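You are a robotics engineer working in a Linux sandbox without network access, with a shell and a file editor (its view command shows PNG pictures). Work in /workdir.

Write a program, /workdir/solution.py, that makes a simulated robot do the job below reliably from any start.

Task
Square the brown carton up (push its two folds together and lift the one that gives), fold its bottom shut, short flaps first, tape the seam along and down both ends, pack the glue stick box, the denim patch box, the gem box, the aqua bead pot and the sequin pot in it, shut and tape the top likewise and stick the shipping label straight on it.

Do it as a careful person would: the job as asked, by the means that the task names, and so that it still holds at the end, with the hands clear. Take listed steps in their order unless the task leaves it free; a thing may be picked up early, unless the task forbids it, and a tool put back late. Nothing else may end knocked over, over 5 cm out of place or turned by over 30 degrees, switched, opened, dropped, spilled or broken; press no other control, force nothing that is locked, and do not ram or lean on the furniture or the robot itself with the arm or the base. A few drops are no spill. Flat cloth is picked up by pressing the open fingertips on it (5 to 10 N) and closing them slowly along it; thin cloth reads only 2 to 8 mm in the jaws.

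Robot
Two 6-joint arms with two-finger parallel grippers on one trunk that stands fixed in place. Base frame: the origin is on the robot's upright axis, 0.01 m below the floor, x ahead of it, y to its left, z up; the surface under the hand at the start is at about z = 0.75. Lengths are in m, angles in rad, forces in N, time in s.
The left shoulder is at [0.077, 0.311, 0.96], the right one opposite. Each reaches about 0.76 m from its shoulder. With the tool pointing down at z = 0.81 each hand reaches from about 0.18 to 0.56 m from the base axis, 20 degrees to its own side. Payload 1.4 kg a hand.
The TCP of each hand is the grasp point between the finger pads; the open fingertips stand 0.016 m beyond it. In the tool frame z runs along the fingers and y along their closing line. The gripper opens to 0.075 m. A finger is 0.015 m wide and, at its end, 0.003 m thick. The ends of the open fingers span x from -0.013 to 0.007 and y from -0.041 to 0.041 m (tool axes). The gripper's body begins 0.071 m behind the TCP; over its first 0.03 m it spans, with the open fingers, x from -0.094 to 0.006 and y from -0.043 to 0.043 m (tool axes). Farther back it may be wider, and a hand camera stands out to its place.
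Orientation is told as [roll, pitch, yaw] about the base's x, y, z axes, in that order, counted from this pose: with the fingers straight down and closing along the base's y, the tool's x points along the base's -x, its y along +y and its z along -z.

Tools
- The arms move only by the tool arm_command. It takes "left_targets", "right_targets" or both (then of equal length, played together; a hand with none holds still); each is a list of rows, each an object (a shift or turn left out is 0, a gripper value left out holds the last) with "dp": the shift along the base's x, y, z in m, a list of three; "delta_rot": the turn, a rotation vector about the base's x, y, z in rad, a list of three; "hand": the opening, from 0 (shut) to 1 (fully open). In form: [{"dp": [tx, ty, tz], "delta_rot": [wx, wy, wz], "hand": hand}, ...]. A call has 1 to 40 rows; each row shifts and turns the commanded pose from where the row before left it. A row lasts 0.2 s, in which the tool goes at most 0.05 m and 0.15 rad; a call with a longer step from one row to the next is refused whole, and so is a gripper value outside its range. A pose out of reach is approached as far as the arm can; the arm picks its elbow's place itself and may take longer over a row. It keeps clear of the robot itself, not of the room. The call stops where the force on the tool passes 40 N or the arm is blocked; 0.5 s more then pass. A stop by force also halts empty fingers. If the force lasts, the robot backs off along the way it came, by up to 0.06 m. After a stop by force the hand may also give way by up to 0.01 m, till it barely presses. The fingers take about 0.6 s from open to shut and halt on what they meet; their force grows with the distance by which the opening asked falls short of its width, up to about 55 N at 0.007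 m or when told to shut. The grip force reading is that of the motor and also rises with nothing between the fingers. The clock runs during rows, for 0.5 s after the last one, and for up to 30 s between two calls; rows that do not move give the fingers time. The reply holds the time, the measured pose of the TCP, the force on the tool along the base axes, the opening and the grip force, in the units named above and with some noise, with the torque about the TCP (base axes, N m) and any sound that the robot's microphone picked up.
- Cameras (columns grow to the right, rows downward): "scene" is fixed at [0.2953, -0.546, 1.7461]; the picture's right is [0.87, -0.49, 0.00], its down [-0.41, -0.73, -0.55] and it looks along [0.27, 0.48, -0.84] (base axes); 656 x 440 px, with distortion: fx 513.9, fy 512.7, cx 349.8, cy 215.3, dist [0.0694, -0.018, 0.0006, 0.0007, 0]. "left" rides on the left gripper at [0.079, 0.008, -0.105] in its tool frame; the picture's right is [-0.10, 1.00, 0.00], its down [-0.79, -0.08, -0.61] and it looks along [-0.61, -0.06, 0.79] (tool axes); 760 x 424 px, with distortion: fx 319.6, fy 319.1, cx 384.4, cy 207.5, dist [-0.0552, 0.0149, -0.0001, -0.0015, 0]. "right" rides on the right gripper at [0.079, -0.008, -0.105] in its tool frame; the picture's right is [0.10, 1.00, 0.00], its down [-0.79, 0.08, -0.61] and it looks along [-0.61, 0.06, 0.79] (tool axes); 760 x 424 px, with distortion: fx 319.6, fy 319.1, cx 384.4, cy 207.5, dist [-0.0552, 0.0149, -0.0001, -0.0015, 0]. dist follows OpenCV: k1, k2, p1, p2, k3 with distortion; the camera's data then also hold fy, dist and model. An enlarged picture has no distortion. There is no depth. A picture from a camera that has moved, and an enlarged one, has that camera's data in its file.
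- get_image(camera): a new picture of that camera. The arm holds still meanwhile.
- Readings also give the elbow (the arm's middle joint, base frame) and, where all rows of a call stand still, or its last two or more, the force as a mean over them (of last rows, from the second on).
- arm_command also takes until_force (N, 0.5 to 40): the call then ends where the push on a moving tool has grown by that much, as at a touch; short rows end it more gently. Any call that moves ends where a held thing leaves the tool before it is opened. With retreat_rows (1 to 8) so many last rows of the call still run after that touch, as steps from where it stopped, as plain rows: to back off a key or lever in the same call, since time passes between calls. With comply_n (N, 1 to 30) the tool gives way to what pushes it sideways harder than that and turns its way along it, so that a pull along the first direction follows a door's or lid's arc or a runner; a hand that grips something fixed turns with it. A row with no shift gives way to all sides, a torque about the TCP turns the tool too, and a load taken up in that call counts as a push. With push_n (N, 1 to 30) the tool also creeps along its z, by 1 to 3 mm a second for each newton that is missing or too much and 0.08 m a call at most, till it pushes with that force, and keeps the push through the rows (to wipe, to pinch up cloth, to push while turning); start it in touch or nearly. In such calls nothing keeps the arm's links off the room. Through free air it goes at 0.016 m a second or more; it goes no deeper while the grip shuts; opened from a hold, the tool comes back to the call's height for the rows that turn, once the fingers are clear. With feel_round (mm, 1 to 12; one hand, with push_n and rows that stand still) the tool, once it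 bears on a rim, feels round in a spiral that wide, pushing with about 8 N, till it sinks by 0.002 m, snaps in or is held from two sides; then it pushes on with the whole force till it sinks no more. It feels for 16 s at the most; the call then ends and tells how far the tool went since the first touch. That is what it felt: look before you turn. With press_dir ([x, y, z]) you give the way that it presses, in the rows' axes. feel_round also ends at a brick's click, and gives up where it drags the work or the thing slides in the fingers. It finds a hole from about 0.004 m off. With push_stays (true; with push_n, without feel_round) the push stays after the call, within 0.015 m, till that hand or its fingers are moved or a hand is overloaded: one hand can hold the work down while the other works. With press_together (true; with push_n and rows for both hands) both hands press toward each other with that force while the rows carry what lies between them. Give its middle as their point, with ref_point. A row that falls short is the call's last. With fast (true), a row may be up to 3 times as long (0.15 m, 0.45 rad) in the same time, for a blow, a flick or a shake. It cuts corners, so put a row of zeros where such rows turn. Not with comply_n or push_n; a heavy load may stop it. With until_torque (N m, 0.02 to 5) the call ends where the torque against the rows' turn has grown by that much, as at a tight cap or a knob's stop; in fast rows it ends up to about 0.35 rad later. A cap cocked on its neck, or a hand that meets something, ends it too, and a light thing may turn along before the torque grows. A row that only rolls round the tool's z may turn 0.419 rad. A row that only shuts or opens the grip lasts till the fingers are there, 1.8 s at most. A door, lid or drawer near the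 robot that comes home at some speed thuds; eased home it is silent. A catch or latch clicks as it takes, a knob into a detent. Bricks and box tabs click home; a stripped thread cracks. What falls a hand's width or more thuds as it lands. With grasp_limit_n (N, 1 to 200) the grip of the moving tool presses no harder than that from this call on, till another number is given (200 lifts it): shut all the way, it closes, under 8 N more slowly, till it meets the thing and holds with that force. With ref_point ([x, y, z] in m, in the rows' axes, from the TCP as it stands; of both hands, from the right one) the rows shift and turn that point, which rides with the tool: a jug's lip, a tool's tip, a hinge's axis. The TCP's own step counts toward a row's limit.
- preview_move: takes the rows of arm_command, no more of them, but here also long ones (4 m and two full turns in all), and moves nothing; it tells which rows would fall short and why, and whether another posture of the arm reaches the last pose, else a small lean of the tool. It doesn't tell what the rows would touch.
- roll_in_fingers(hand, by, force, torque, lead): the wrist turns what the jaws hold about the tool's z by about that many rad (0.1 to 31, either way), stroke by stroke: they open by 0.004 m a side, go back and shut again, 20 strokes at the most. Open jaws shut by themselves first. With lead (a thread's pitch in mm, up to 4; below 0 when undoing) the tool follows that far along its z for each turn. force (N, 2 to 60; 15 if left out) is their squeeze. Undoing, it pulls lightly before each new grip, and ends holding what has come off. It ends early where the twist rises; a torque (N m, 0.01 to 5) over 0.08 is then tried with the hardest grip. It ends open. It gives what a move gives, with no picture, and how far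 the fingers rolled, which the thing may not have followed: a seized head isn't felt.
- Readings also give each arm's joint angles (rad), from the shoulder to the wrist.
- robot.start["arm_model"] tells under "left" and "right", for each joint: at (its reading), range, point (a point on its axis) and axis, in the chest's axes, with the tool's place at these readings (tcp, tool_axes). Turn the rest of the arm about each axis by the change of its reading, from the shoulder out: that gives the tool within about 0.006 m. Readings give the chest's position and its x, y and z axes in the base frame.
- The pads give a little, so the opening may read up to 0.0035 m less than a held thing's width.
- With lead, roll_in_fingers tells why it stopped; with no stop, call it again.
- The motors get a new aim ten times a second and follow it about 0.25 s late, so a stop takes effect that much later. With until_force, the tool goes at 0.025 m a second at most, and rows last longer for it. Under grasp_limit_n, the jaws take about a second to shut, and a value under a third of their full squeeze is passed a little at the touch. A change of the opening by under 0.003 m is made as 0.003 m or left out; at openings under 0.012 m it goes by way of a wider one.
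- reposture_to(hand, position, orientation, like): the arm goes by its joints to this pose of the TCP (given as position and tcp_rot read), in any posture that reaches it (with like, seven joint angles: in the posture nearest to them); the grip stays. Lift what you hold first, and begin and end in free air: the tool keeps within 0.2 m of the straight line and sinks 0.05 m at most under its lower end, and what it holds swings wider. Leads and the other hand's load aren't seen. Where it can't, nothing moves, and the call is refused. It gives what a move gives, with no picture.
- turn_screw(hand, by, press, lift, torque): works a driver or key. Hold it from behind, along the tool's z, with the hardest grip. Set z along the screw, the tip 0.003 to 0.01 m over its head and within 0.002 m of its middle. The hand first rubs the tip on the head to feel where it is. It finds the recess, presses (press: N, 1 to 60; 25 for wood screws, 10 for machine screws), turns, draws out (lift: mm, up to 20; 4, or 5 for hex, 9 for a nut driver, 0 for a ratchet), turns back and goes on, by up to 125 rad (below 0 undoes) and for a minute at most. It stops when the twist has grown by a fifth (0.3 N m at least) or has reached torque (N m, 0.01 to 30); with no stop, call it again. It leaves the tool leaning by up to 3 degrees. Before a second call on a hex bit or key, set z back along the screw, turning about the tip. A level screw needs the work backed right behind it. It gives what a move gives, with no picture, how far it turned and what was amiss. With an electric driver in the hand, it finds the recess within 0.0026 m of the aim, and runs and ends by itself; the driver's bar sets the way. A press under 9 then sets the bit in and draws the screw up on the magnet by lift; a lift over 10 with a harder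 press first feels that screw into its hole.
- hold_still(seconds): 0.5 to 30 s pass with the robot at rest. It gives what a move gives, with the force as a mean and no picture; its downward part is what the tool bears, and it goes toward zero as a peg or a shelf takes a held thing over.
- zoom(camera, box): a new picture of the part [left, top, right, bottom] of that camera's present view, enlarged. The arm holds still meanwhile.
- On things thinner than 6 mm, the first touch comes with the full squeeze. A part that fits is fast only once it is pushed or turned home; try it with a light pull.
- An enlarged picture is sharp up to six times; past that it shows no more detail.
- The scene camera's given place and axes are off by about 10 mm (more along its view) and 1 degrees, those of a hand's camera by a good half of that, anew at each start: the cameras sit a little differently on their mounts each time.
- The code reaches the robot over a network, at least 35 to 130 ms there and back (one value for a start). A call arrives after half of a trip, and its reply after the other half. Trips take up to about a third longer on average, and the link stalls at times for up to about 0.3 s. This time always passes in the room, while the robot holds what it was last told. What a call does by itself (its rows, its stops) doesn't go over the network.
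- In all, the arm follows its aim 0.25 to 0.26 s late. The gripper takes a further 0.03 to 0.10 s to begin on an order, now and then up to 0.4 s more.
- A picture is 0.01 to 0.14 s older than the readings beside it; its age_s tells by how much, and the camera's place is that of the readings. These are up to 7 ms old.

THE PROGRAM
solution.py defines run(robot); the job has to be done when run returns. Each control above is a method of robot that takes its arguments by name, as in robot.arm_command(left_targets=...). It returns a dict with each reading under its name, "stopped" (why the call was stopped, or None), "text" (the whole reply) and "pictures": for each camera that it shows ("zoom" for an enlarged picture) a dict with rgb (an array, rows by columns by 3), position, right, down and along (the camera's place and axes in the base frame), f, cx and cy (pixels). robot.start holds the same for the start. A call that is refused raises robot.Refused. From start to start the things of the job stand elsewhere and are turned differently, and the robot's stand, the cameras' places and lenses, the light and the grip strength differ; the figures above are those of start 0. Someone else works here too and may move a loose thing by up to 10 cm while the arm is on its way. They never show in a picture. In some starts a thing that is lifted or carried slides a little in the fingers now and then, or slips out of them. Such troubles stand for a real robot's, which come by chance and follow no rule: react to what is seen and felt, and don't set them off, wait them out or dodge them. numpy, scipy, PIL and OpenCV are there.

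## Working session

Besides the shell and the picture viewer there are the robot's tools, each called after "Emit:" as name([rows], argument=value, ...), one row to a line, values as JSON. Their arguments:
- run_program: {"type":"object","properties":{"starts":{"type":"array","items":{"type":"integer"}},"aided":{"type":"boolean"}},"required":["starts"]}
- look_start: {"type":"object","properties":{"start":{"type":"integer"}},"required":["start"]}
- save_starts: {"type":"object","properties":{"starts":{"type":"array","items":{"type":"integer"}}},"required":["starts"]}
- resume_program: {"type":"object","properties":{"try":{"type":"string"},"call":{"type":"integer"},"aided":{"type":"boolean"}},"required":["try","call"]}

Start 0 reads:
t: 0.0
left_position: [0.2625, 0.4666, 1.004]
left_tcp_rot: [-0.001, 0.005, 0.014]
left_ft_force: [-0.2, -0.7, 0.7]
left_moment: [0.01, -0.01, 0.03]
left_gripper_width: 0.075
left_grasp_force: 0.1
left_joint angles: [-0.597, 0.105, 0.0, 1.621, 1.421, 1.571, -0.583]
left_elbow: [0.099, 0.3271, 1.2229]
right_position: [0.2625, -0.4589, 0.9637]
right_tcp_rot: [-0.004, 0.024, -0.012]
right_ft_force: [0.8, -0.6, 0.5]
right_moment: [-0.01, -0.02, -0.02]
right_gripper_width: 0.075
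right_grasp_force: 0.0
right_joint angles: [-0.565, 0.099, 0.0, 1.789, 1.271, 1.587, -0.553]
right_elbow: [0.0989, -0.3251, 1.223]
chest position: [0.0001, -0.0001, 0.96]
chest axes: [[1.0, -0.0002, 0.0], [0.0002, 1.0, 0.0], [0.0, 0.0, 1.0]]
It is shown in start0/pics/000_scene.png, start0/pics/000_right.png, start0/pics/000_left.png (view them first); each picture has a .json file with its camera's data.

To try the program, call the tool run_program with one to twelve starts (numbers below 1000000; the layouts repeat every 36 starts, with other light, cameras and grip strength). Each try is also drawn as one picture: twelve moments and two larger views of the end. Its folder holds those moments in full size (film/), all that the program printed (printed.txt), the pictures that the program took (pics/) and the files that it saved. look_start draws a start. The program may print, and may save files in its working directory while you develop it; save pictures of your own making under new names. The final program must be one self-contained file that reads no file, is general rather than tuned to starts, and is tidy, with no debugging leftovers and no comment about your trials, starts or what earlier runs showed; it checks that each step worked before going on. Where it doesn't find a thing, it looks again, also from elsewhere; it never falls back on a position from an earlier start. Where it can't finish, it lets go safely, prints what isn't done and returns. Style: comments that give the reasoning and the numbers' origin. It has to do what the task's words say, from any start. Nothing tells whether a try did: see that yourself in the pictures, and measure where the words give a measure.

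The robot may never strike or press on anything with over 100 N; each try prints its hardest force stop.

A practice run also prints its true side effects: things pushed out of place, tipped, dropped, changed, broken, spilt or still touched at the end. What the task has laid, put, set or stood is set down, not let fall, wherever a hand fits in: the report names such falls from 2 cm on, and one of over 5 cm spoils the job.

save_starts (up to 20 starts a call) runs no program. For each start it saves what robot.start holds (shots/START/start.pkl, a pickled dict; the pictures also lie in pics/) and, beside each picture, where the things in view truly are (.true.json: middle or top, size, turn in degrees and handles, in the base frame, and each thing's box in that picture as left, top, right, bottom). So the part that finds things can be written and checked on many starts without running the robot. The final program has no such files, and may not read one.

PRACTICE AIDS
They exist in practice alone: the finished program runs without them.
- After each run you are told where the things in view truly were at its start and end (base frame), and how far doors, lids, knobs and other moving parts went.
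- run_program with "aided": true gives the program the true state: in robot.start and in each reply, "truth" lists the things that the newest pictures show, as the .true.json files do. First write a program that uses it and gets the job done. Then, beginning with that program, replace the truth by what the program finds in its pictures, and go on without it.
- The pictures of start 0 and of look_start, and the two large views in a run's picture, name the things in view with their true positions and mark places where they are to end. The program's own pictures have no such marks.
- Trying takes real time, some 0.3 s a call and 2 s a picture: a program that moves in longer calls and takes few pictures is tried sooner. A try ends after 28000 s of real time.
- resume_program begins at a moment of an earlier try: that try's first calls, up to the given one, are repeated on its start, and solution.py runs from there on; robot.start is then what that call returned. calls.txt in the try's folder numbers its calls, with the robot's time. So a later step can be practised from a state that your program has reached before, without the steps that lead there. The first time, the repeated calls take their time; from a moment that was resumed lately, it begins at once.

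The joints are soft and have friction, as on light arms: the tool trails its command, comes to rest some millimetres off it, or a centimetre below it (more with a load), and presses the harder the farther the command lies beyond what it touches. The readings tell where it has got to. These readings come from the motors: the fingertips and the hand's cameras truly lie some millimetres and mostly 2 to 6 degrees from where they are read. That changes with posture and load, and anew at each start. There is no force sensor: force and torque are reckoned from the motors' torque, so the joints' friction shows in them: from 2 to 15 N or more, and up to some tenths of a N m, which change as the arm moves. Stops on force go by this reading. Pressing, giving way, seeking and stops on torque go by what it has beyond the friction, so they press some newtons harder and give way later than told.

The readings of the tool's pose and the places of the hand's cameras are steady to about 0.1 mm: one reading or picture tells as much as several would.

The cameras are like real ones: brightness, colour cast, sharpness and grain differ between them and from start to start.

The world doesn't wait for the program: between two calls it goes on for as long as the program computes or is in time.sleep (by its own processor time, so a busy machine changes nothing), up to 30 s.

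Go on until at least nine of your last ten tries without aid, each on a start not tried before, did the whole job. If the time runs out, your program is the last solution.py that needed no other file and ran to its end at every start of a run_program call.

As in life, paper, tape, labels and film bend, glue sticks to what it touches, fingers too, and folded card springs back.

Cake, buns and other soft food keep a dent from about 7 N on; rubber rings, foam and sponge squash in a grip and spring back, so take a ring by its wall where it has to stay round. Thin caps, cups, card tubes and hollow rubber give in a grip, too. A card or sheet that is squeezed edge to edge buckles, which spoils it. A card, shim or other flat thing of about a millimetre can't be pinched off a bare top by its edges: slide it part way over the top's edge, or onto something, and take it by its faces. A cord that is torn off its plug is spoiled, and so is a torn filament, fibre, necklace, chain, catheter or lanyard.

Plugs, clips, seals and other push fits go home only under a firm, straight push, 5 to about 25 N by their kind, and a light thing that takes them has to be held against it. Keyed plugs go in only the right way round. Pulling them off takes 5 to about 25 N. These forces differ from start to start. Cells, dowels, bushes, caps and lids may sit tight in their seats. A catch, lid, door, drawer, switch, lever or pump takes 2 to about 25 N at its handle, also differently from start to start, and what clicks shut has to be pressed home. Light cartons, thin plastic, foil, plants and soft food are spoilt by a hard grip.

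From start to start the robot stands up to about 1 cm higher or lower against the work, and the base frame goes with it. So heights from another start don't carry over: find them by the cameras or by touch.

```bash
cd /workdir; ls -laR . | head -50; cat start0/pics/*.json; nproc; free -g; python3 -V
```

```text
.:
total 16
drwxr-xr-x  4 agent agent 4096 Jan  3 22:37 .
drwxr-xr-x 22 root  root  4096 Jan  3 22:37 ..
drwxr-xr-x  2 agent agent 4096 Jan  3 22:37 pics
drwxr-xr-x  3 agent agent 4096 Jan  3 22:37 start0

./pics:
total 8
drwxr-xr-x 2 agent agent 4096 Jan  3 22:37 .
drwxr-xr-x 4 agent agent 4096 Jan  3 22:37 ..

./start0:
total 12
drwxr-xr-x 3 agent agent 4096 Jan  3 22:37 .
drwxr-xr-x 4 agent agent 4096 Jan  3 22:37 ..
drwxr-xr-x 2 agent agent 4096 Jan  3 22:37 pics

./start0/pics:
total 1248
drwxr-xr-x 2 agent agent   4096 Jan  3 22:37 .
drwxr-xr-x 3 agent agent   4096 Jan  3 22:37 ..
-rw-r--r-- 1 agent agent    280 Jan  1  1970 000_left.json
-rw-r--r-- 1 agent agent 393496 Jan  1  1970 000_left.png
-rw-r--r-- 1 agent agent    277 Jan  1  1970 000_right.json
-rw-r--r-- 1 agent agent 472697 Jan  1  1970 000_right.png
-rw-r--r-- 1 agent agent    274 Jan  1  1970 000_scene.json
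-rw-r--r-- 1 agent agent 382361 Jan  1  1970 000_scene.png
{"position": [0.1841, 0.4735, 1.1096], "right": [0.0837, 0.9965, -0.0017], "down": [0.7913, -0.0654, 0.6078], "along": [0.6055, -0.0522, -0.7941], "f": 319.6, "cx": 384.4, "cy": 207.5, "fy": 319.1, "dist": [-0.0552, 0.0149, -0.0001, -0.0015, 0], "model": "radial", "age_s": 0.022}{"position": [0.1854, -0.4651, 1.0705], "right": [-0.0862, 0.9963, -0.0011], "down": [0.803, 0.0701, 0.5919], "along": [0.5898, 0.0502, -0.806], "f": 319.6, "cx": 384.4, "cy": 207.5, "fy": 319.1, "dist": [-0.0552, 0.0149, -0.0001, -0.0015, 0], "model": "radial", "age_s": 0.04}{"position": [0.2953, -0.546, 1.7461], "right": [0.8708, -0.4916, 0.0], "down": [-0.411, -0.7281, -0.5485], "along": [0.2697, 0.4777, -0.8361], "f": 513.9, "cx": 349.8, "cy": 215.3, "fy": 512.7, "dist": [0.0694, -0.018, 0.0006, 0.0007, 0], "model": "radial", "age_s": 0.015}2
               total        used        free      shared  buff/cache   available
Mem:               3           0           3           0           0           3
Swap:              0           0           0
Python 3.13.15
```

View /workdir/start0/pics/000_scene.png

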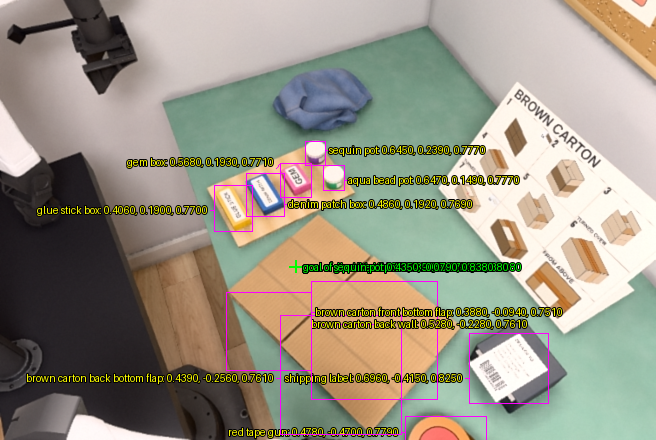

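View /workdir/start0/pics/000_left.png

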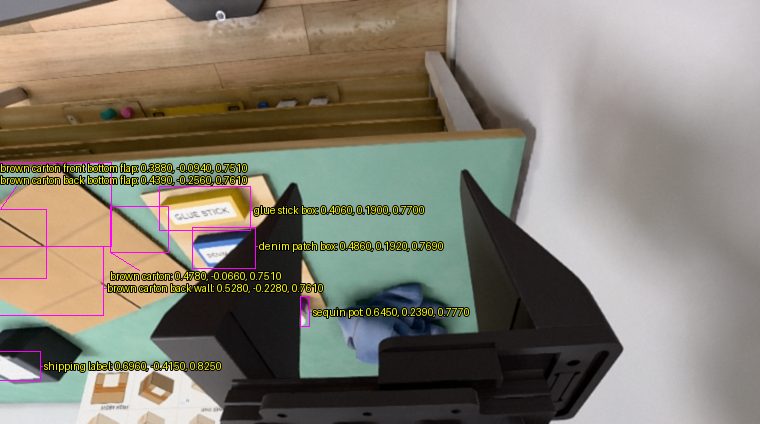

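View /workdir/start0/pics/000_right.png

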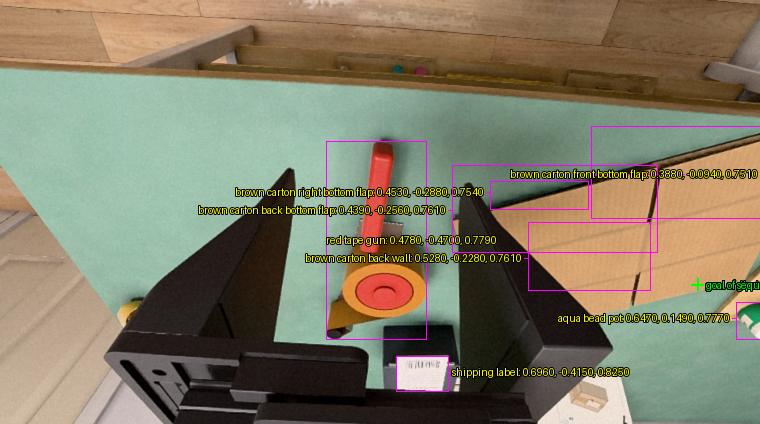

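Emit:
save_starts(starts=[0,1,2,3,4,5,6,7,8,9,10,11,12,13,14,15,16,17,18,19])

```text
shots/0: start.pkl, pics/000_scene.true.json, pics/000_right.true.json, pics/000_left.true.json
shots/1: start.pkl, pics/000_scene.true.json, pics/000_right.true.json, pics/000_left.true.json
shots/2: start.pkl, pics/000_scene.true.json, pics/000_right.true.json, pics/000_left.true.json
shots/3: start.pkl, pics/000_scene.true.json, pics/000_right.true.json, pics/000_left.true.json
shots/4: start.pkl, pics/000_scene.true.json, pics/000_right.true.json, pics/000_left.true.json
shots/5: start.pkl, pics/000_scene.true.json, pics/000_right.true.json, pics/000_left.true.json
shots/6: start.pkl, pics/000_scene.true.json, pics/000_right.true.json, pics/000_left.true.json
shots/7: start.pkl, pics/000_scene.true.json, pics/000_right.true.json, pics/000_left.true.json
shots/8: start.pkl, pics/000_scene.true.json, pics/000_right.true.json, pics/000_left.true.json
shots/9: start.pkl, pics/000_scene.true.json, pics/000_right.true.json, pics/000_left.true.json
shots/10: start.pkl, pics/000_scene.true.json, pics/000_right.true.json, pics/000_left.true.json
shots/11: start.pkl, pics/000_scene.true.json, pics/000_right.true.json, pics/000_left.true.json
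shots/12: start.pkl, pics/000_scene.true.json, pics/000_right.true.json, pics/000_left.true.json
shots/13: start.pkl, pics/000_scene.true.json, pics/000_right.true.json, pics/000_left.true.json
shots/14: start.pkl, pics/000_scene.true.json, pics/000_right.true.json, pics/000_left.true.json
shots/15: start.pkl, pics/000_scene.true.json, pics/000_right.true.json, pics/000_left.true.json
shots/16: start.pkl, pics/000_scene.true.json, pics/000_right.true.json, pics/000_left.true.json
shots/17: start.pkl, pics/000_scene.true.json, pics/000_right.true.json, pics/000_left.true.json
shots/18: start.pkl, pics/000_scene.true.json, pics/000_right.true.json, pics/000_left.true.json
shots/19: start.pkl, pics/000_scene.true.json, pics/000_right.true.json, pics/000_left.true.json
```

Emit:
look_start(start=1)

```text
t: 0.0
left_position: [0.3064, 0.28, 1.0308]
left_tcp_rot: [-0.009, -0.004, -0.019]
left_ft_force: [-0.6, -0.8, -0.8]
left_moment: [-0.03, 0.01, 0.0]
left_gripper_width: 0.075
left_grasp_force: 0.1
left_joint angles: [0.066, 0.086, 0.0, 1.534, 1.518, 1.562, 0.047]
left_elbow: [0.1028, 0.2969, 1.223]
right_position: [0.2691, -0.0044, 0.9554]
right_tcp_rot: [0.007, 0.004, 0.023]
right_ft_force: [-1.4, -1.3, 0.4]
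right_moment: [0.0, -0.01, 0.02]
right_gripper_width: 0.075
right_grasp_force: 0.0
right_joint angles: [0.862, 0.459, 0.0, 1.356, 1.323, 1.564, 0.84]
right_elbow: [0.1491, -0.196, 1.1969]
chest position: [-0.0, 0.0001, 0.9603]
chest axes: [[1.0, -0.0003, 0.0], [0.0003, 1.0, 0.0], [0.0, 0.0, 1.0]]
pictures: runs/002_start1/pics/000_scene.png, runs/002_start1/pics/000_right.png, runs/002_start1/pics/000_left.png
```

```bash
cd /workdir; ls shots/0 shots/0/pics; python3 -c "
import json
for c in ['scene','right','left']:
    d=json.load(open(f'shots/0/pics/000_{c}.true.json'))
    print(c, type(d))
    for k in (d if isinstance(d,list) else d.items()): print(k)
import pickle
s=pickle.load(open('shots/0/start.pkl','rb'))
for k,v in s.items():
    if k!='pictures': print(k,v)
print({k:(v if k!='rgb' else v.shape) for k,v in s['pictures']['scene'].items()})
"
```

```text
shots/0:
pics
start.pkl

shots/0/pics:
000_left.json
000_left.png
000_left.true.json
000_right.json
000_right.png
000_right.true.json
000_scene.json
000_scene.png
000_scene.true.json
scene <class 'dict'>
('time_s', 0.0)
('things', [{'name': 'brown carton', 'centre': [0.478, -0.066, 0.751], 'size': [0.24, 0.101, 0.004], 'yaw': -73.0, 'tilt': 0, 'foot_top_z': [0.75, 0.753]}, {'name': 'glue stick box', 'centre': [0.406, 0.19, 0.77], 'size': [0.11, 0.042, 0.024], 'yaw': 91.0, 'tilt': 0, 'foot_top_z': [0.758, 0.782], 'box': [214, 185, 252, 231]}, {'name': 'brown carton inside', 'top': [0.435, -0.079, 0.838], 'size': [0.228, 0.158], 'yaw': -73.0}, {'name': 'denim patch box', 'centre': [0.486, 0.192, 0.769], 'size': [0.1, 0.052, 0.022], 'yaw': 91.0, 'tilt': 0, 'foot_top_z': [0.758, 0.78], 'box': [246, 173, 284, 216]}, {'name': 'gem box', 'centre': [0.568, 0.193, 0.771], 'size': [0.07, 0.046, 0.026], 'yaw': 91.0, 'tilt':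 0, 'foot_top_z': [0.758, 0.784], 'box': [280, 163, 311, 197]}, {'name': 'aqua bead pot', 'centre': [0.647, 0.149, 0.777], 'size': [0.048, 0.048, 0.038], 'yaw': 91.0, 'tilt': 0, 'foot_top_z': [0.758, 0.796], 'box': [323, 165, 344, 190]}, {'name': 'sequin pot', 'centre': [0.645, 0.239, 0.777], 'size': [0.048, 0.048, 0.038], 'yaw': 91.0, 'tilt': 0, 'foot_top_z': [0.758, 0.796], 'box': [305, 141, 325, 165]}, {'name': 'shipping label', 'centre': [0.696, -0.415, 0.825], 'size': [0.076, 0.114, 0.0], 'yaw': -90.0, 'tilt': 0, 'foot_top_z': [0.824, 0.826], 'box': [469, 333, 548, 403]}, {'name': 'red tape gun', 'centre': [0.478, -0.47, 0.779], 'size': [0.307, 0.125, 0.058], 'yaw': -10.0, 'tilt': 0, 'foot_top_z': [0.75, 0.808], 'handles': [[0.383, -0.471, 0.779]], 'box': [405, 416, 486, 450]}, {'name': 'brown carton right bottom flap', 'centre': [0.453, -0.288, 0.754], 'handles': [[0.411, -0.273, 0.753]], 'moves': 'turns', 'axis': [-0.3, 0.95, -0.03], 'pivot': [0.494, -0.276, 0.754], 'now': -0.0, 'shut_open': [90.0, 0.0]}, {'name': 'brown carton back bottom flap', 'centre': [0.439, -0.256, 0.761], 'handles': [[0.417, -0.304, 0.761]], 'moves': 'turns', 'axis': [0.3, -0.95, 0.0], 'pivot': [0.48, -0.243, 0.761], 'now': 0.0, 'shut_open': [90.0, 0.0], 'box': [280, 315, 401, 434]}, {'name': 'brown carton back wall', 'centre': [0.528, -0.228, 0.761], 'moves': 'turns', 'axis': [-0.95, -0.3, 0.0], 'pivot': [0.564, -0.343, 0.759], 'now': 178.0, 'shut_open': [90.0, 0.0], 'box': [311, 281, 437, 399]}, {'name': 'brown carton front bottom flap', 'centre': [0.388, -0.094, 0.751], 'handles': [[0.343, -0.067, 0.751]], 'moves': 'turns', 'axis': [-0.3, 0.95, 0.0], 'pivot': [0.429, -0.081, 0.751], 'now': 0.0, 'shut_open': [90.0, 0.0], 'box': [226, 292, 311, 370]}])
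right <class 'dict'>
('time_s', 0.0)
('things', [{'name': 'brown carton', 'centre': [0.478, -0.066, 0.751], 'size': [0.24, 0.101, 0.004], 'yaw': -73.0, 'tilt': 0, 'foot_top_z': [0.75, 0.753]}, {'name': 'glue stick box', 'centre': [0.406, 0.19, 0.77], 'size': [0.11, 0.042, 0.024], 'yaw': 91.0, 'tilt': 0, 'foot_top_z': [0.758, 0.782]}, {'name': 'brown carton inside', 'top': [0.435, -0.079, 0.838], 'size': [0.228, 0.158], 'yaw': -73.0}, {'name': 'denim patch box', 'centre': [0.486, 0.192, 0.769], 'size': [0.1, 0.052, 0.022], 'yaw': 91.0, 'tilt': 0, 'foot_top_z': [0.758, 0.78]}, {'name': 'gem box', 'centre': [0.568, 0.193, 0.771], 'size': [0.07, 0.046, 0.026], 'yaw': 91.0, 'tilt': 0, 'foot_top_z': [0.758, 0.784]}, {'name': 'aqua bead pot', 'centre': [0.647, 0.149, 0.777], 'size': [0.048, 0.048, 0.038], 'yaw': 91.0, 'tilt': 0, 'foot_top_z': [0.758, 0.796], 'box': [736, 302, 777, 339]}, {'name': 'sequin pot', 'centre': [0.645, 0.239, 0.777], 'size': [0.048, 0.048, 0.038], 'yaw': 91.0, 'tilt': 0, 'foot_top_z': [0.758, 0.796]}, {'name': 'shipping label', 'centre': [0.696, -0.415, 0.825], 'size': [0.076, 0.114, 0.0], 'yaw': -90.0, 'tilt': 0, 'foot_top_z': [0.824, 0.826], 'box': [396, 356, 448, 391]}, {'name': 'red tape gun', 'centre': [0.478, -0.47, 0.779], 'size': [0.307, 0.125, 0.058], 'yaw': -10.0, 'tilt': 0, 'foot_top_z': [0.75, 0.808], 'handles': [[0.383, -0.471, 0.779]], 'box': [326, 141, 426, 339]}, {'name': 'brown carton right bottom flap', 'centre': [0.453, -0.288, 0.754], 'handles': [[0.411, -0.273, 0.753]], 'moves': 'turns', 'axis': [-0.3, 0.95, -0.03], 'pivot': [0.494, -0.276, 0.754], 'now': -0.0, 'shut_open': [90.0, 0.0], 'box': [490, 181, 588, 209]}, {'name': 'brown carton back bottom flap', 'centre': [0.439, -0.256, 0.761], 'handles': [[0.417, -0.304, 0.761]], 'moves':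 'turns', 'axis': [0.3, -0.95, 0.0], 'pivot': [0.48, -0.243, 0.761], 'now': 0.0, 'shut_open': [90.0, 0.0], 'box': [452, 165, 657, 252]}, {'name': 'brown carton back wall', 'centre': [0.528, -0.228, 0.761], 'moves': 'turns', 'axis': [-0.95, -0.3, 0.0], 'pivot': [0.564, -0.343, 0.759], 'now': 178.0, 'shut_open': [90.0, 0.0], 'box': [528, 222, 650, 290]}, {'name': 'brown carton front bottom flap', 'centre': [0.388, -0.094, 0.751], 'handles': [[0.343, -0.067, 0.751]], 'moves': 'turns', 'axis': [-0.3, 0.95, 0.0], 'pivot': [0.429, -0.081, 0.751], 'now': 0.0, 'shut_open': [90.0, 0.0], 'box': [591, 126, 777, 218]}])
left <class 'dict'>
('time_s', 0.0)
('things', [{'name': 'brown carton', 'centre': [0.478, -0.066, 0.751], 'size': [0.24, 0.101, 0.004], 'yaw': -73.0, 'tilt': 0, 'foot_top_z': [0.75, 0.753], 'box': [110, 206, 168, 252]}, {'name': 'glue stick box', 'centre': [0.406, 0.19, 0.77], 'size': [0.11, 0.042, 0.024], 'yaw': 91.0, 'tilt': 0, 'foot_top_z': [0.758, 0.782], 'box': [159, 186, 250, 230]}, {'name': 'brown carton inside', 'top': [0.435, -0.079, 0.838], 'size': [0.228, 0.158], 'yaw': -73.0}, {'name': 'denim patch box', 'centre': [0.486, 0.192, 0.769], 'size': [0.1, 0.052, 0.022], 'yaw': 91.0, 'tilt': 0, 'foot_top_z': [0.758, 0.78], 'box': [192, 227, 255, 268]}, {'name': 'gem box', 'centre': [0.568, 0.193, 0.771], 'size': [0.07, 0.046, 0.026], 'yaw': 91.0, 'tilt': 0, 'foot_top_z': [0.758, 0.784]}, {'name': 'aqua bead pot', 'centre': [0.647, 0.149, 0.777], 'size': [0.048, 0.048, 0.038], 'yaw': 91.0, 'tilt': 0, 'foot_top_z': [0.758, 0.796]}, {'name': 'sequin pot', 'centre': [0.645, 0.239, 0.777], 'size': [0.048, 0.048, 0.038], 'yaw': 91.0, 'tilt': 0, 'foot_top_z': [0.758, 0.796], 'box': [300, 296, 309, 326]}, {'name': 'shipping label', 'centre': [0.696, -0.415, 0.825], 'size':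 [0.076, 0.114, 0.0], 'yaw': -90.0, 'tilt': 0, 'foot_top_z': [0.824, 0.826], 'box': [-13, 351, 40, 380]}, {'name': 'red tape gun', 'centre': [0.478, -0.47, 0.779], 'size': [0.307, 0.125, 0.058], 'yaw': -10.0, 'tilt': 0, 'foot_top_z': [0.75, 0.808], 'handles': [[0.383, -0.471, 0.779]]}, {'name': 'brown carton right bottom flap', 'centre': [0.453, -0.288, 0.754], 'handles': [[0.411, -0.273, 0.753]], 'moves': 'turns', 'axis': [-0.3, 0.95, -0.03], 'pivot': [0.494, -0.276, 0.754], 'now': -0.0, 'shut_open': [90.0, 0.0]}, {'name': 'brown carton back bottom flap', 'centre': [0.439, -0.256, 0.761], 'handles': [[0.417, -0.304, 0.761]], 'moves': 'turns', 'axis': [0.3, -0.95, 0.0], 'pivot': [0.48, -0.243, 0.761], 'now': 0.0, 'shut_open': [90.0, 0.0], 'box': [-13, 209, 46, 278]}, {'name': 'brown carton back wall', 'centre': [0.528, -0.228, 0.761], 'moves': 'turns', 'axis': [-0.95, -0.3, 0.0], 'pivot': [0.564, -0.343, 0.759], 'now': 178.0, 'shut_open': [90.0, 0.0], 'box': [-13, 246, 103, 315]}, {'name': 'brown carton front bottom flap', 'centre': [0.388, -0.094, 0.751], 'handles': [[0.343, -0.067, 0.751]], 'moves': 'turns', 'axis': [-0.3, 0.95, 0.0], 'pivot': [0.429, -0.081, 0.751], 'now': 0.0, 'shut_open': [90.0, 0.0], 'box': [-12, 162, 111, 246]}])
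stopped None
text t: 0.0
left_position: [0.2625, 0.4666, 1.004]
left_tcp_rot: [-0.001, 0.005, 0.014]
left_ft_force: [-0.2, -0.7, 0.7]
left_moment: [0.01, -0.01, 0.03]
left_gripper_width: 0.075
left_grasp_force: 0.1
left_joint angles: [-0.597, 0.105, 0.0, 1.621, 1.421, 1.571, -0.583]
left_elbow: [0.099, 0.3271, 1.2229]
right_position: [0.2625, -0.4589, 0.9637]
right_tcp_rot: [-0.004, 0.024, -0.012]
right_ft_force: [0.8, -0.6, 0.5]
right_moment: [-0.01, -0.02, -0.02]
right_gripper_width: 0.075
right_grasp_force: 0.0
right_joint angles: [-0.565, 0.099, 0.0, 1.789, 1.271, 1.587, -0.553]
right_elbow: [0.0989, -0.3251, 1.223]
chest position: [0.0001, -0.0001, 0.96]
chest axes: [[1.0, -0.0002, 0.0], [0.0002, 1.0, 0.0], [0.0, 0.0, 1.0]]
t 0.0
left_position [0.2625, 0.4666, 1.004]
left_tcp_rot [-0.001, 0.005, 0.014]
left_ft_force [-0.2, -0.7, 0.7]
left_moment [0.01, -0.01, 0.03]
left_gripper_width 0.075
left_grasp_force 0.1
left_joint angles [-0.597, 0.105, 0.0, 1.621, 1.421, 1.571, -0.583]
left_elbow [0.099, 0.3271, 1.2229]
right_position [0.2625, -0.4589, 0.9637]
right_tcp_rot [-0.004, 0.024, -0.012]
right_ft_force [0.8, -0.6, 0.5]
right_moment [-0.01, -0.02, -0.02]
right_gripper_width 0.075
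right_grasp_force 0.0
right_joint angles [-0.565, 0.099, 0.0, 1.789, 1.271, 1.587, -0.553]
right_elbow [0.0989, -0.3251, 1.223]
chest position [0.0001, -0.0001, 0.96]
chest axes [[1.0, -0.0002, 0.0], [0.0002, 1.0, 0.0], [0.0, 0.0, 1.0]]
arm_model {'left': {'at': [-0.59638, 0.10402, 0.0, 1.62141, 1.42105, 1.57149, -0.58224], 'range': [[-2.58309, 3.01942], [-1.53589, 2.05949], [0.0, 0.0], [0.03491, 3.05433], [-1.53589, 1.53589], [0.03491, 3.10669], [-2.05949, 2.05949]], 'point': [[0.06, 0.3, -0.0409], [0.0766, 0.3112, 0.0], [0.0766, 0.3112, 0.0], [0.0993, 0.3266, 0.2626], [0.3072, 0.4678, 0.2841], [0.3396, 0.4898, 0.2099], [0.3067, 0.4675, 0.1748]], 'axis': [[0.0, 0.0, -1.0], [-0.5616, 0.8274, 0.0], [0.0, 0.0, 0.0], [-0.5616, 0.8274, 0.0], [-0.5616, 0.8274, 0.0], [0.8274, 0.5616, -0.005], [0.0045, 0.0023, 1.0]], 'slides': [False, False, False, False, False, False, False], 'tcp': [0.2621, 0.4666, 0.044], 'tool_axes': [[-0.9999, -0.0142, 0.0045], [-0.0142, 0.9999, -0.0022], [-0.0045, -0.0023, -1.0]]}, 'right': {'at': [-0.56531, 0.10036, 0.0, 1.78896, 1.27008, 1.58685, -0.55397], 'range': [[-2.58309, 3.01942], [-1.53589, 2.05949], [0.0, 0.0], [0.03491, 3.05433], [-1.53589, 1.53589], [0.03491, 3.10669], [-2.05949, 2.05949]], 'point': [[0.06, -0.3, -0.0409], [0.0769, -0.3107, 0.0], [0.0769, -0.3107, 0.0], [0.0992, -0.3249, 0.2627], [0.3116, -0.4596, 0.2429], [0.3438, -0.48, 0.1682], [0.3096, -0.459, 0.1337]], 'axis': [[0.0, 0.0, 1.0], [0.5357, 0.8444, 0.0], [0.0, 0.0, 0.0], [0.5357, 0.8444, 0.0], [0.5357, 0.8444, 0.0], [-0.8443, 0.5356, 0.0178], [-0.0236, -0.004, -0.9997]], 'slides': [False, False, False, False, False, False, False], 'tcp': [0.2625, -0.4591, 0.0037], 'tool_axes': [[-0.9997, 0.0112, 0.0236], [0.0111, 0.9999, -0.0043], [-0.0236, -0.004, -0.9997]]}}
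{'position': array([ 0.2953, -0.546 ,  1.7461]), 'right': array([ 0.8708, -0.4916,  0.    ]), 'down': array([-0.411 , -0.7281, -0.5485]), 'along': array([ 0.2697,  0.4777, -0.8361]), 'f': 513.9, 'cx': 349.8, 'cy': 215.3, 'fy': 512.7, 'dist': array([ 0.0694, -0.018 ,  0.0006,  0.0007,  0.    ]), 'model': 'radial', 'age_s': 0.015, 'rgb': (440, 656, 3)}
```

View /workdir/runs/002_start1/pics/000_scene.png

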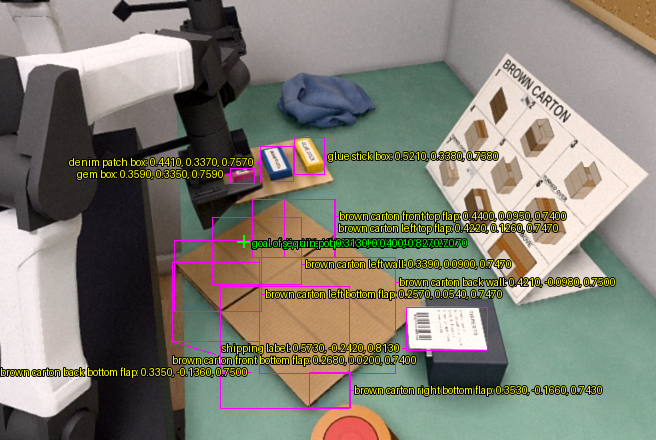

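Emit:
save_starts(starts=[20,21,22,23,24,25,26,27,28,29,30,31,32,33,34,35])

```text
shots/20: start.pkl, pics/000_scene.true.json, pics/000_right.true.json, pics/000_left.true.json
shots/21: start.pkl, pics/000_scene.true.json, pics/000_right.true.json, pics/000_left.true.json
shots/22: start.pkl, pics/000_scene.true.json, pics/000_right.true.json, pics/000_left.true.json
shots/23: start.pkl, pics/000_scene.true.json, pics/000_right.true.json, pics/000_left.true.json
shots/24: start.pkl, pics/000_scene.true.json, pics/000_right.true.json, pics/000_left.true.json
shots/25: start.pkl, pics/000_scene.true.json, pics/000_right.true.json, pics/000_left.true.json
shots/26: start.pkl, pics/000_scene.true.json, pics/000_right.true.json, pics/000_left.true.json
shots/27: start.pkl, pics/000_scene.true.json, pics/000_right.true.json, pics/000_left.true.json
shots/28: start.pkl, pics/000_scene.true.json, pics/000_right.true.json, pics/000_left.true.json
shots/29: start.pkl, pics/000_scene.true.json, pics/000_right.true.json, pics/000_left.true.json
shots/30: start.pkl, pics/000_scene.true.json, pics/000_right.true.json, pics/000_left.true.json
shots/31: start.pkl, pics/000_scene.true.json, pics/000_right.true.json, pics/000_left.true.json
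shots/32: start.pkl, pics/000_scene.true.json, pics/000_right.true.json, pics/000_left.true.json
shots/33: start.pkl, pics/000_scene.true.json, pics/000_right.true.json, pics/000_left.true.json
shots/34: start.pkl, pics/000_scene.true.json, pics/000_right.true.json, pics/000_left.true.json
shots/35: start.pkl, pics/000_scene.true.json, pics/000_right.true.json, pics/000_left.true.json
```

```bash
cd /workdir; mkdir -p dev; cat > dev/tab.py <<'E'
import json,pickle
import numpy as np
for s in range(36):
    T={}
    for c in ['scene','right','left']:
        for t in json.load(open(f'shots/{s}/pics/000_{c}.true.json'))['things']: T[t['name']]=t
    st=pickle.load(open(f'shots/{s}/start.pkl','rb'))
    def f(n):
        t=T.get(n)
        if not t: return 'none'
        return f"{t['centre'][0]:.2f},{t['centre'][1]:+.2f}/{t['yaw']:.0f}"
    c=T['brown carton']
    print(s,'C',f('brown carton'),c['size'][:2],c['centre'][2],T['brown carton inside']['size'],'G',f('red tape gun'),'L',f('shipping label'),'gl',f('glue stick box'),'de',f('denim patch box'),'ge',f('gem box'),'aq',f('aqua bead pot'),'se',f('sequin pot'),'cam',np.round(st['pictures']['scene']['position'],2))
E
python3 dev/tab.py
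python3 -c "
from PIL import Image
W=Image.new('RGB',(656*3,440*3))
for i in range(9):
    W.paste(Image.open(f'shots/{i+2}/pics/000_scene.png'),(656*(i%3),440*(i//3)))
W.save('dev/m.png')"
```

```text
0 C 0.48,-0.07/-73 [0.24, 0.101] 0.751 [0.228, 0.158] G 0.48,-0.47/-10 L 0.70,-0.41/-90 gl 0.41,+0.19/91 de 0.49,+0.19/91 ge 0.57,+0.19/91 aq 0.65,+0.15/91 se 0.65,+0.24/91 cam [ 0.3  -0.55  1.75]
1 C 0.35,+0.06/-66 [0.24, 0.101] 0.74 [0.228, 0.158] G none L 0.57,-0.24/-111 gl 0.52,+0.34/-89 de 0.44,+0.34/-89 ge 0.36,+0.34/-89 aq 0.28,+0.38/-89 se 0.28,+0.29/-89 cam [ 0.27 -0.62  1.47]
2 C 0.45,+0.10/-87 [0.24, 0.101] 0.743 [0.228, 0.158] G none L 0.67,-0.24/-87 gl 0.39,+0.38/85 de 0.47,+0.37/85 ge 0.55,+0.36/85 aq 0.62,+0.31/85 se 0.63,+0.40/85 cam [ 0.14 -0.56  1.97]
3 C 0.38,-0.12/-98 [0.24, 0.101] 0.747 [0.228, 0.158] G none L 0.59,-0.39/-90 gl 0.63,+0.15/-100 de 0.55,+0.17/-100 ge 0.47,+0.18/-100 aq 0.40,+0.24/-100 se 0.39,+0.15/-100 cam [0.09 0.47 1.72]
4 C 0.53,-0.13/-90 [0.24, 0.101] 0.751 [0.228, 0.158] G none L 0.76,-0.43/-99 gl 0.68,+0.16/-87 de 0.60,+0.16/-87 ge 0.52,+0.15/-87 aq 0.44,+0.20/-87 se 0.44,+0.10/-87 cam [-0.28 -0.71  2.3 ]
5 C 0.49,+0.07/-82 [0.24, 0.101] 0.742 [0.228, 0.158] G none L 0.74,-0.20/-98 gl 0.59,+0.39/-75 de 0.51,+0.37/-75 ge 0.43,+0.35/-75 aq 0.34,+0.37/-75 se 0.37,+0.28/-75 cam [ 0.37 -0.62  1.48]
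6 C 0.52,-0.09/-96 [0.24, 0.101] 0.748 [0.228, 0.158] G none L 0.71,-0.39/-91 gl 0.61,+0.22/-88 de 0.53,+0.22/-88 ge 0.45,+0.21/-88 aq 0.37,+0.26/-88 se 0.37,+0.17/-88 cam [ 0.24 -0.7   1.53]
7 C 0.41,+0.06/-30 [0.24, 0.101] 0.739 [0.228, 0.158] G none L 0.62,-0.24/-102 gl 0.56,+0.29/-103 de 0.48,+0.31/-103 ge 0.41,+0.33/-103 aq 0.34,+0.39/-103 se 0.32,+0.30/-103 cam [-0.73 -0.58  1.88]
8 C 0.38,-0.06/-107 [0.24, 0.101] 0.742 [0.228, 0.158] G none L 0.58,-0.37/-87 gl 0.29,+0.24/92 de 0.37,+0.25/92 ge 0.45,+0.25/92 aq 0.53,+0.21/92 se 0.53,+0.30/92 cam [ 0.01 -0.67  1.45]
9 C 0.42,+0.05/-110 [0.24, 0.101] 0.733 [0.228, 0.158] G none L 0.56,-0.30/-103 gl 0.45,+0.30/94 de 0.53,+0.30/94 ge 0.61,+0.31/94 aq 0.69,+0.27/94 se 0.68,+0.36/94 cam [ 0.06 -0.56  1.43]
10 C 0.39,-0.01/-93 [0.24, 0.101] 0.74 [0.228, 0.158] G 0.34,-0.47/-6 L 0.55,-0.36/-94 gl 0.49,+0.23/-95 de 0.41,+0.24/-95 ge 0.33,+0.25/-95 aq 0.25,+0.30/-95 se 0.25,+0.21/-95 cam [0.02 0.06 1.77]
11 C 0.37,+0.13/-84 [0.24, 0.101] 0.735 [0.228, 0.158] G none L 0.61,-0.20/-84 gl 0.22,+0.35/96 de 0.30,+0.36/96 ge 0.38,+0.37/96 aq 0.46,+0.33/96 se 0.45,+0.42/96 cam [0.25 0.2  1.77]
12 C 0.42,-0.03/-83 [0.24, 0.101] 0.735 [0.228, 0.158] G none L 0.63,-0.34/-83 gl 0.56,+0.27/-80 de 0.48,+0.26/-80 ge 0.40,+0.24/-80 aq 0.32,+0.27/-80 se 0.34,+0.18/-80 cam [ 0.17 -0.68  1.44]
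13 C 0.42,+0.03/-94 [0.24, 0.101] 0.732 [0.228, 0.158] G none L 0.59,-0.33/-94 gl 0.55,+0.28/-94 de 0.47,+0.29/-94 ge 0.39,+0.30/-94 aq 0.31,+0.35/-94 se 0.30,+0.26/-94 cam [-0.37 -0.68  1.65]
14 C 0.42,+0.01/-104 [0.24, 0.101] 0.748 [0.228, 0.158] G none L 0.64,-0.32/-93 gl 0.43,+0.25/94 de 0.51,+0.26/94 ge 0.59,+0.27/94 aq 0.68,+0.23/94 se 0.67,+0.32/94 cam [-0.27 -0.77  2.22]
15 C 0.38,+0.10/-86 [0.24, 0.101] 0.737 [0.228, 0.158] G none L 0.60,-0.21/-87 gl 0.47,+0.34/-88 de 0.39,+0.34/-88 ge 0.31,+0.34/-88 aq 0.23,+0.38/-88 se 0.23,+0.29/-88 cam [ 0.24 -0.82  1.78]
16 C 0.39,+0.02/-88 [0.24, 0.101] 0.742 [0.228, 0.158] G 0.41,-0.39/16 L 0.61,-0.26/-84 gl 0.29,+0.30/89 de 0.37,+0.29/89 ge 0.45,+0.29/89 aq 0.53,+0.25/89 se 0.53,+0.34/89 cam [ 0.16 -0.47  1.6 ]
17 C 0.47,+0.10/-80 [0.24, 0.101] 0.739 [0.228, 0.158] G none L 0.67,-0.24/-84 gl 0.55,+0.35/-98 de 0.47,+0.36/-98 ge 0.39,+0.37/-98 aq 0.32,+0.43/-98 se 0.31,+0.34/-98 cam [ 0.01 -0.89  2.18]
18 C 0.47,-0.03/-97 [0.24, 0.101] 0.733 [0.228, 0.158] G none L 0.72,-0.36/-90 gl 0.62,+0.22/-101 de 0.54,+0.24/-101 ge 0.46,+0.25/-101 aq 0.39,+0.31/-101 se 0.37,+0.23/-101 cam [ 0.12 -0.7   1.39]
19 C 0.49,+0.07/-68 [0.24, 0.101] 0.748 [0.228, 0.158] G none L 0.71,-0.26/-96 gl 0.64,+0.33/-88 de 0.56,+0.33/-88 ge 0.47,+0.33/-88 aq 0.40,+0.37/-88 se 0.40,+0.28/-88 cam [ 0.45 -0.64  1.49]
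20 C 0.37,+0.07/-70 [0.24, 0.101] 0.742 [0.228, 0.158] G none L 0.65,-0.21/-80 gl 0.47,+0.36/-87 de 0.39,+0.35/-87 ge 0.30,+0.35/-87 aq 0.22,+0.39/-87 se 0.23,+0.30/-87 cam [ 0.34 -0.71  1.38]
21 C 0.42,-0.10/-98 [0.24, 0.101] 0.738 [0.228, 0.158] G none L 0.64,-0.41/-87 gl 0.59,+0.16/-88 de 0.51,+0.16/-88 ge 0.43,+0.15/-88 aq 0.35,+0.20/-88 se 0.35,+0.11/-88 cam [0.34 0.21 1.84]
22 C 0.45,+0.07/-88 [0.24, 0.101] 0.739 [0.228, 0.158] G none L 0.68,-0.25/-88 gl 0.58,+0.35/-90 de 0.50,+0.35/-90 ge 0.42,+0.35/-90 aq 0.34,+0.40/-90 se 0.34,+0.31/-90 cam [ 0.15 -0.58  1.46]Traceback (most recent call last):
  File "/workdir/dev/tab.py", line 12, in <module>
    c=T['brown carton']
      ~^^^^^^^^^^^^^^^^
KeyError: 'brown carton'
```

View /workdir/dev/m.png

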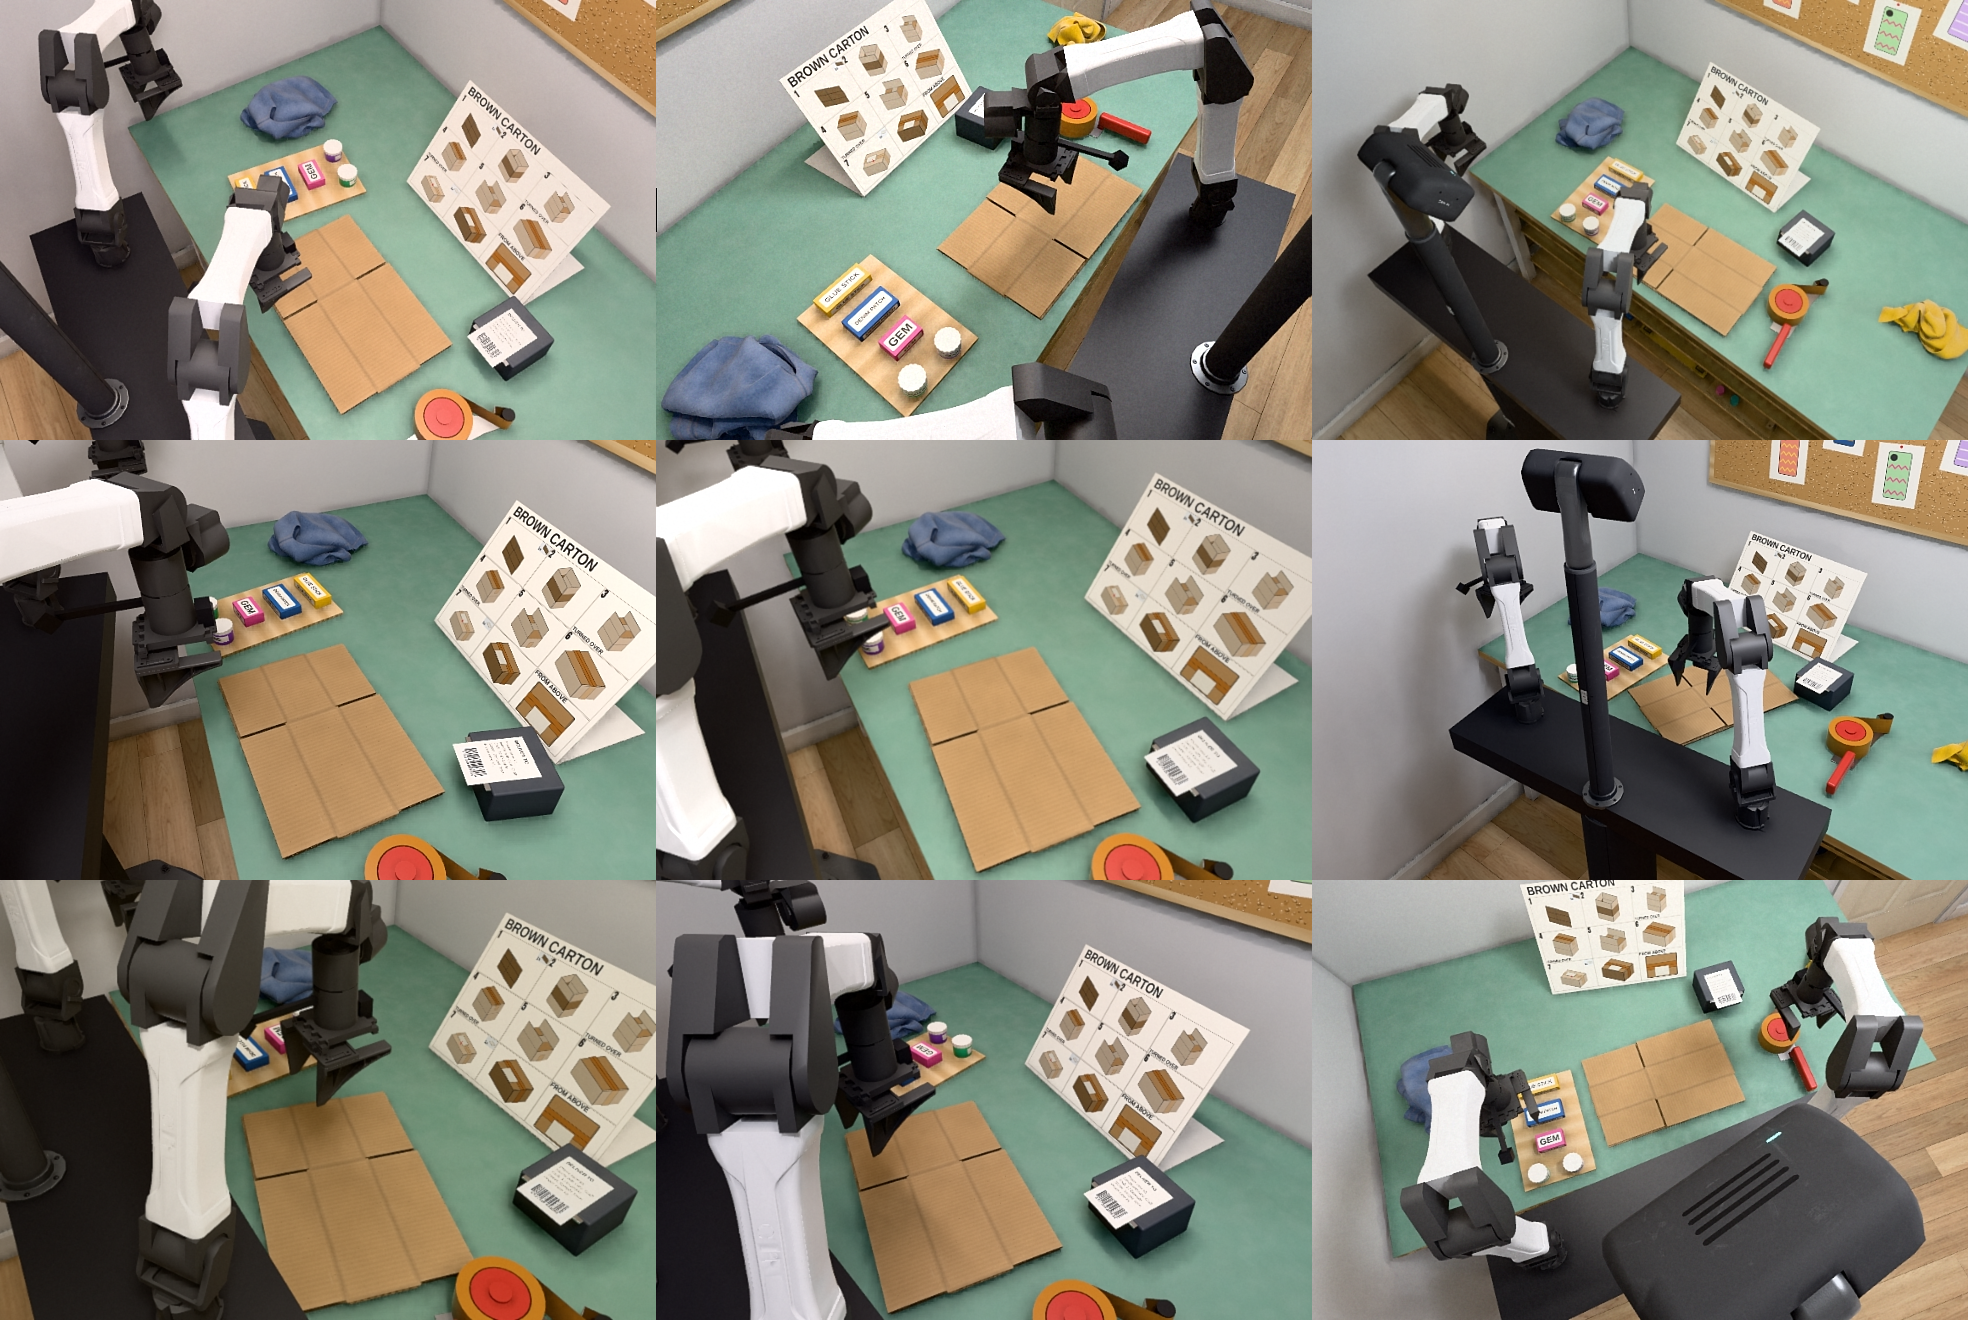

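```bash
cd /workdir; sed -i "s/c=T\['brown carton'\]/c=T.get('brown carton',{'size':[0,0],'centre':[0,0,0]})/; s/T\['brown carton inside'\]\['size'\],//; s/range(36)/range(23,36)/" dev/tab.py; python3 dev/tab.py
cat > solution.py <<'E'
import numpy as np, json
def run(robot):
    r=robot.start
    print(json.dumps(r.get('truth'),indent=0)[:200])
    r=robot.zoom(camera='scene',box=[440,30,656,280])
    r=robot.zoom(camera='scene',box=[450,50,580,150])
    r=robot.zoom(camera='scene',box=[440,120,570,240])
    r=robot.zoom(camera='scene',box=[520,150,656,280])
    r=robot.zoom(camera='scene',box=[470,265,620,390])
    print(r.keys()); print(r['text'])
    print([m for m in dir(robot) if not m.startswith('_')])
E
```

```text
23 C none [0, 0] 0 G none L 0.76,-0.11/-85 gl 0.71,+0.44/-94 de 0.63,+0.45/-94 ge 0.54,+0.45/-94 aq 0.47,+0.50/-94 se 0.46,+0.41/-94 cam [ 0.49 -0.33  1.62]
24 C 0.48,+0.01/-106 [0.24, 0.101] 0.733 G none L 0.69,-0.37/-90 gl 0.39,+0.28/83 de 0.47,+0.27/83 ge 0.55,+0.26/83 aq 0.62,+0.20/83 se 0.63,+0.29/83 cam [0.1  0.51 1.66]
25 C none [0, 0] 0 G none L 0.75,-0.14/-92 gl 0.58,+0.43/-81 de 0.50,+0.41/-81 ge 0.42,+0.40/-81 aq 0.34,+0.43/-81 se 0.35,+0.34/-81 cam [ 0.53 -0.53  1.51]
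26 C 0.42,+0.03/-99 [0.24, 0.101] 0.746 G 0.40,-0.39/-4 L 0.64,-0.26/-96 gl 0.59,+0.33/-75 de 0.51,+0.31/-75 ge 0.43,+0.29/-75 aq 0.34,+0.31/-75 se 0.37,+0.23/-75 cam [-0.   -0.32  1.71]
27 C 0.39,-0.04/-91 [0.24, 0.101] 0.738 G none L 0.59,-0.40/-91 gl 0.28,+0.20/92 de 0.36,+0.20/92 ge 0.44,+0.20/92 aq 0.52,+0.16/92 se 0.51,+0.25/92 cam [0.11 0.21 1.85]
28 C 0.49,+0.02/-91 [0.24, 0.101] 0.75 G none L 0.67,-0.27/-87 gl 0.62,+0.33/-80 de 0.54,+0.32/-80 ge 0.46,+0.30/-80 aq 0.37,+0.33/-80 se 0.39,+0.24/-80 cam [ 0.12 -0.6   1.43]
29 C 0.51,+0.03/-86 [0.24, 0.101] 0.733 G none L 0.71,-0.30/-94 gl 0.71,+0.31/-85 de 0.64,+0.30/-85 ge 0.55,+0.29/-85 aq 0.47,+0.33/-85 se 0.48,+0.24/-85 cam [ 0.37 -0.47  1.62]
30 C 0.35,-0.07/-59 [0.24, 0.101] 0.743 G 0.33,-0.45/-5 L 0.55,-0.37/-102 gl 0.50,+0.22/-91 de 0.42,+0.22/-91 ge 0.34,+0.22/-91 aq 0.26,+0.27/-91 se 0.26,+0.18/-91 cam [-0.69 -0.77  2.03]
31 C 0.51,+0.10/-104 [0.24, 0.101] 0.746 G none L 0.72,-0.16/-88 gl 0.44,+0.28/179 de 0.44,+0.36/179 ge 0.44,+0.44/179 aq 0.49,+0.52/179 se 0.40,+0.52/179 cam [ 0.33 -0.48  1.58]
32 C 0.51,+0.10/-71 [0.24, 0.101] 0.751 G none L 0.75,-0.20/-99 gl 0.65,+0.39/-79 de 0.57,+0.37/-79 ge 0.49,+0.35/-79 aq 0.41,+0.39/-79 se 0.42,+0.30/-79 cam [ 0.36 -0.46  1.65]
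33 C 0.39,+0.00/-79 [0.24, 0.101] 0.733 G 0.43,-0.45/11 L 0.65,-0.32/-75 gl 0.69,+0.28/-88 de 0.61,+0.28/-88 ge 0.53,+0.28/-88 aq 0.45,+0.32/-88 se 0.45,+0.23/-88 cam [ 0.23 -0.51  1.62]
34 C 0.53,+0.10/-111 [0.24, 0.101] 0.741 G none L 0.74,-0.21/-74 gl 0.61,+0.37/-87 de 0.54,+0.37/-87 ge 0.45,+0.36/-87 aq 0.37,+0.40/-87 se 0.38,+0.31/-87 cam [ 0.22 -0.57  1.49]
35 C 0.39,-0.04/-109 [0.24, 0.101] 0.749 G 0.34,-0.43/-4 L 0.57,-0.36/-99 gl 0.49,+0.22/-91 de 0.41,+0.22/-91 ge 0.33,+0.22/-91 aq 0.25,+0.27/-91 se 0.25,+0.18/-91 cam [ 0.12 -0.3   2.13]
```

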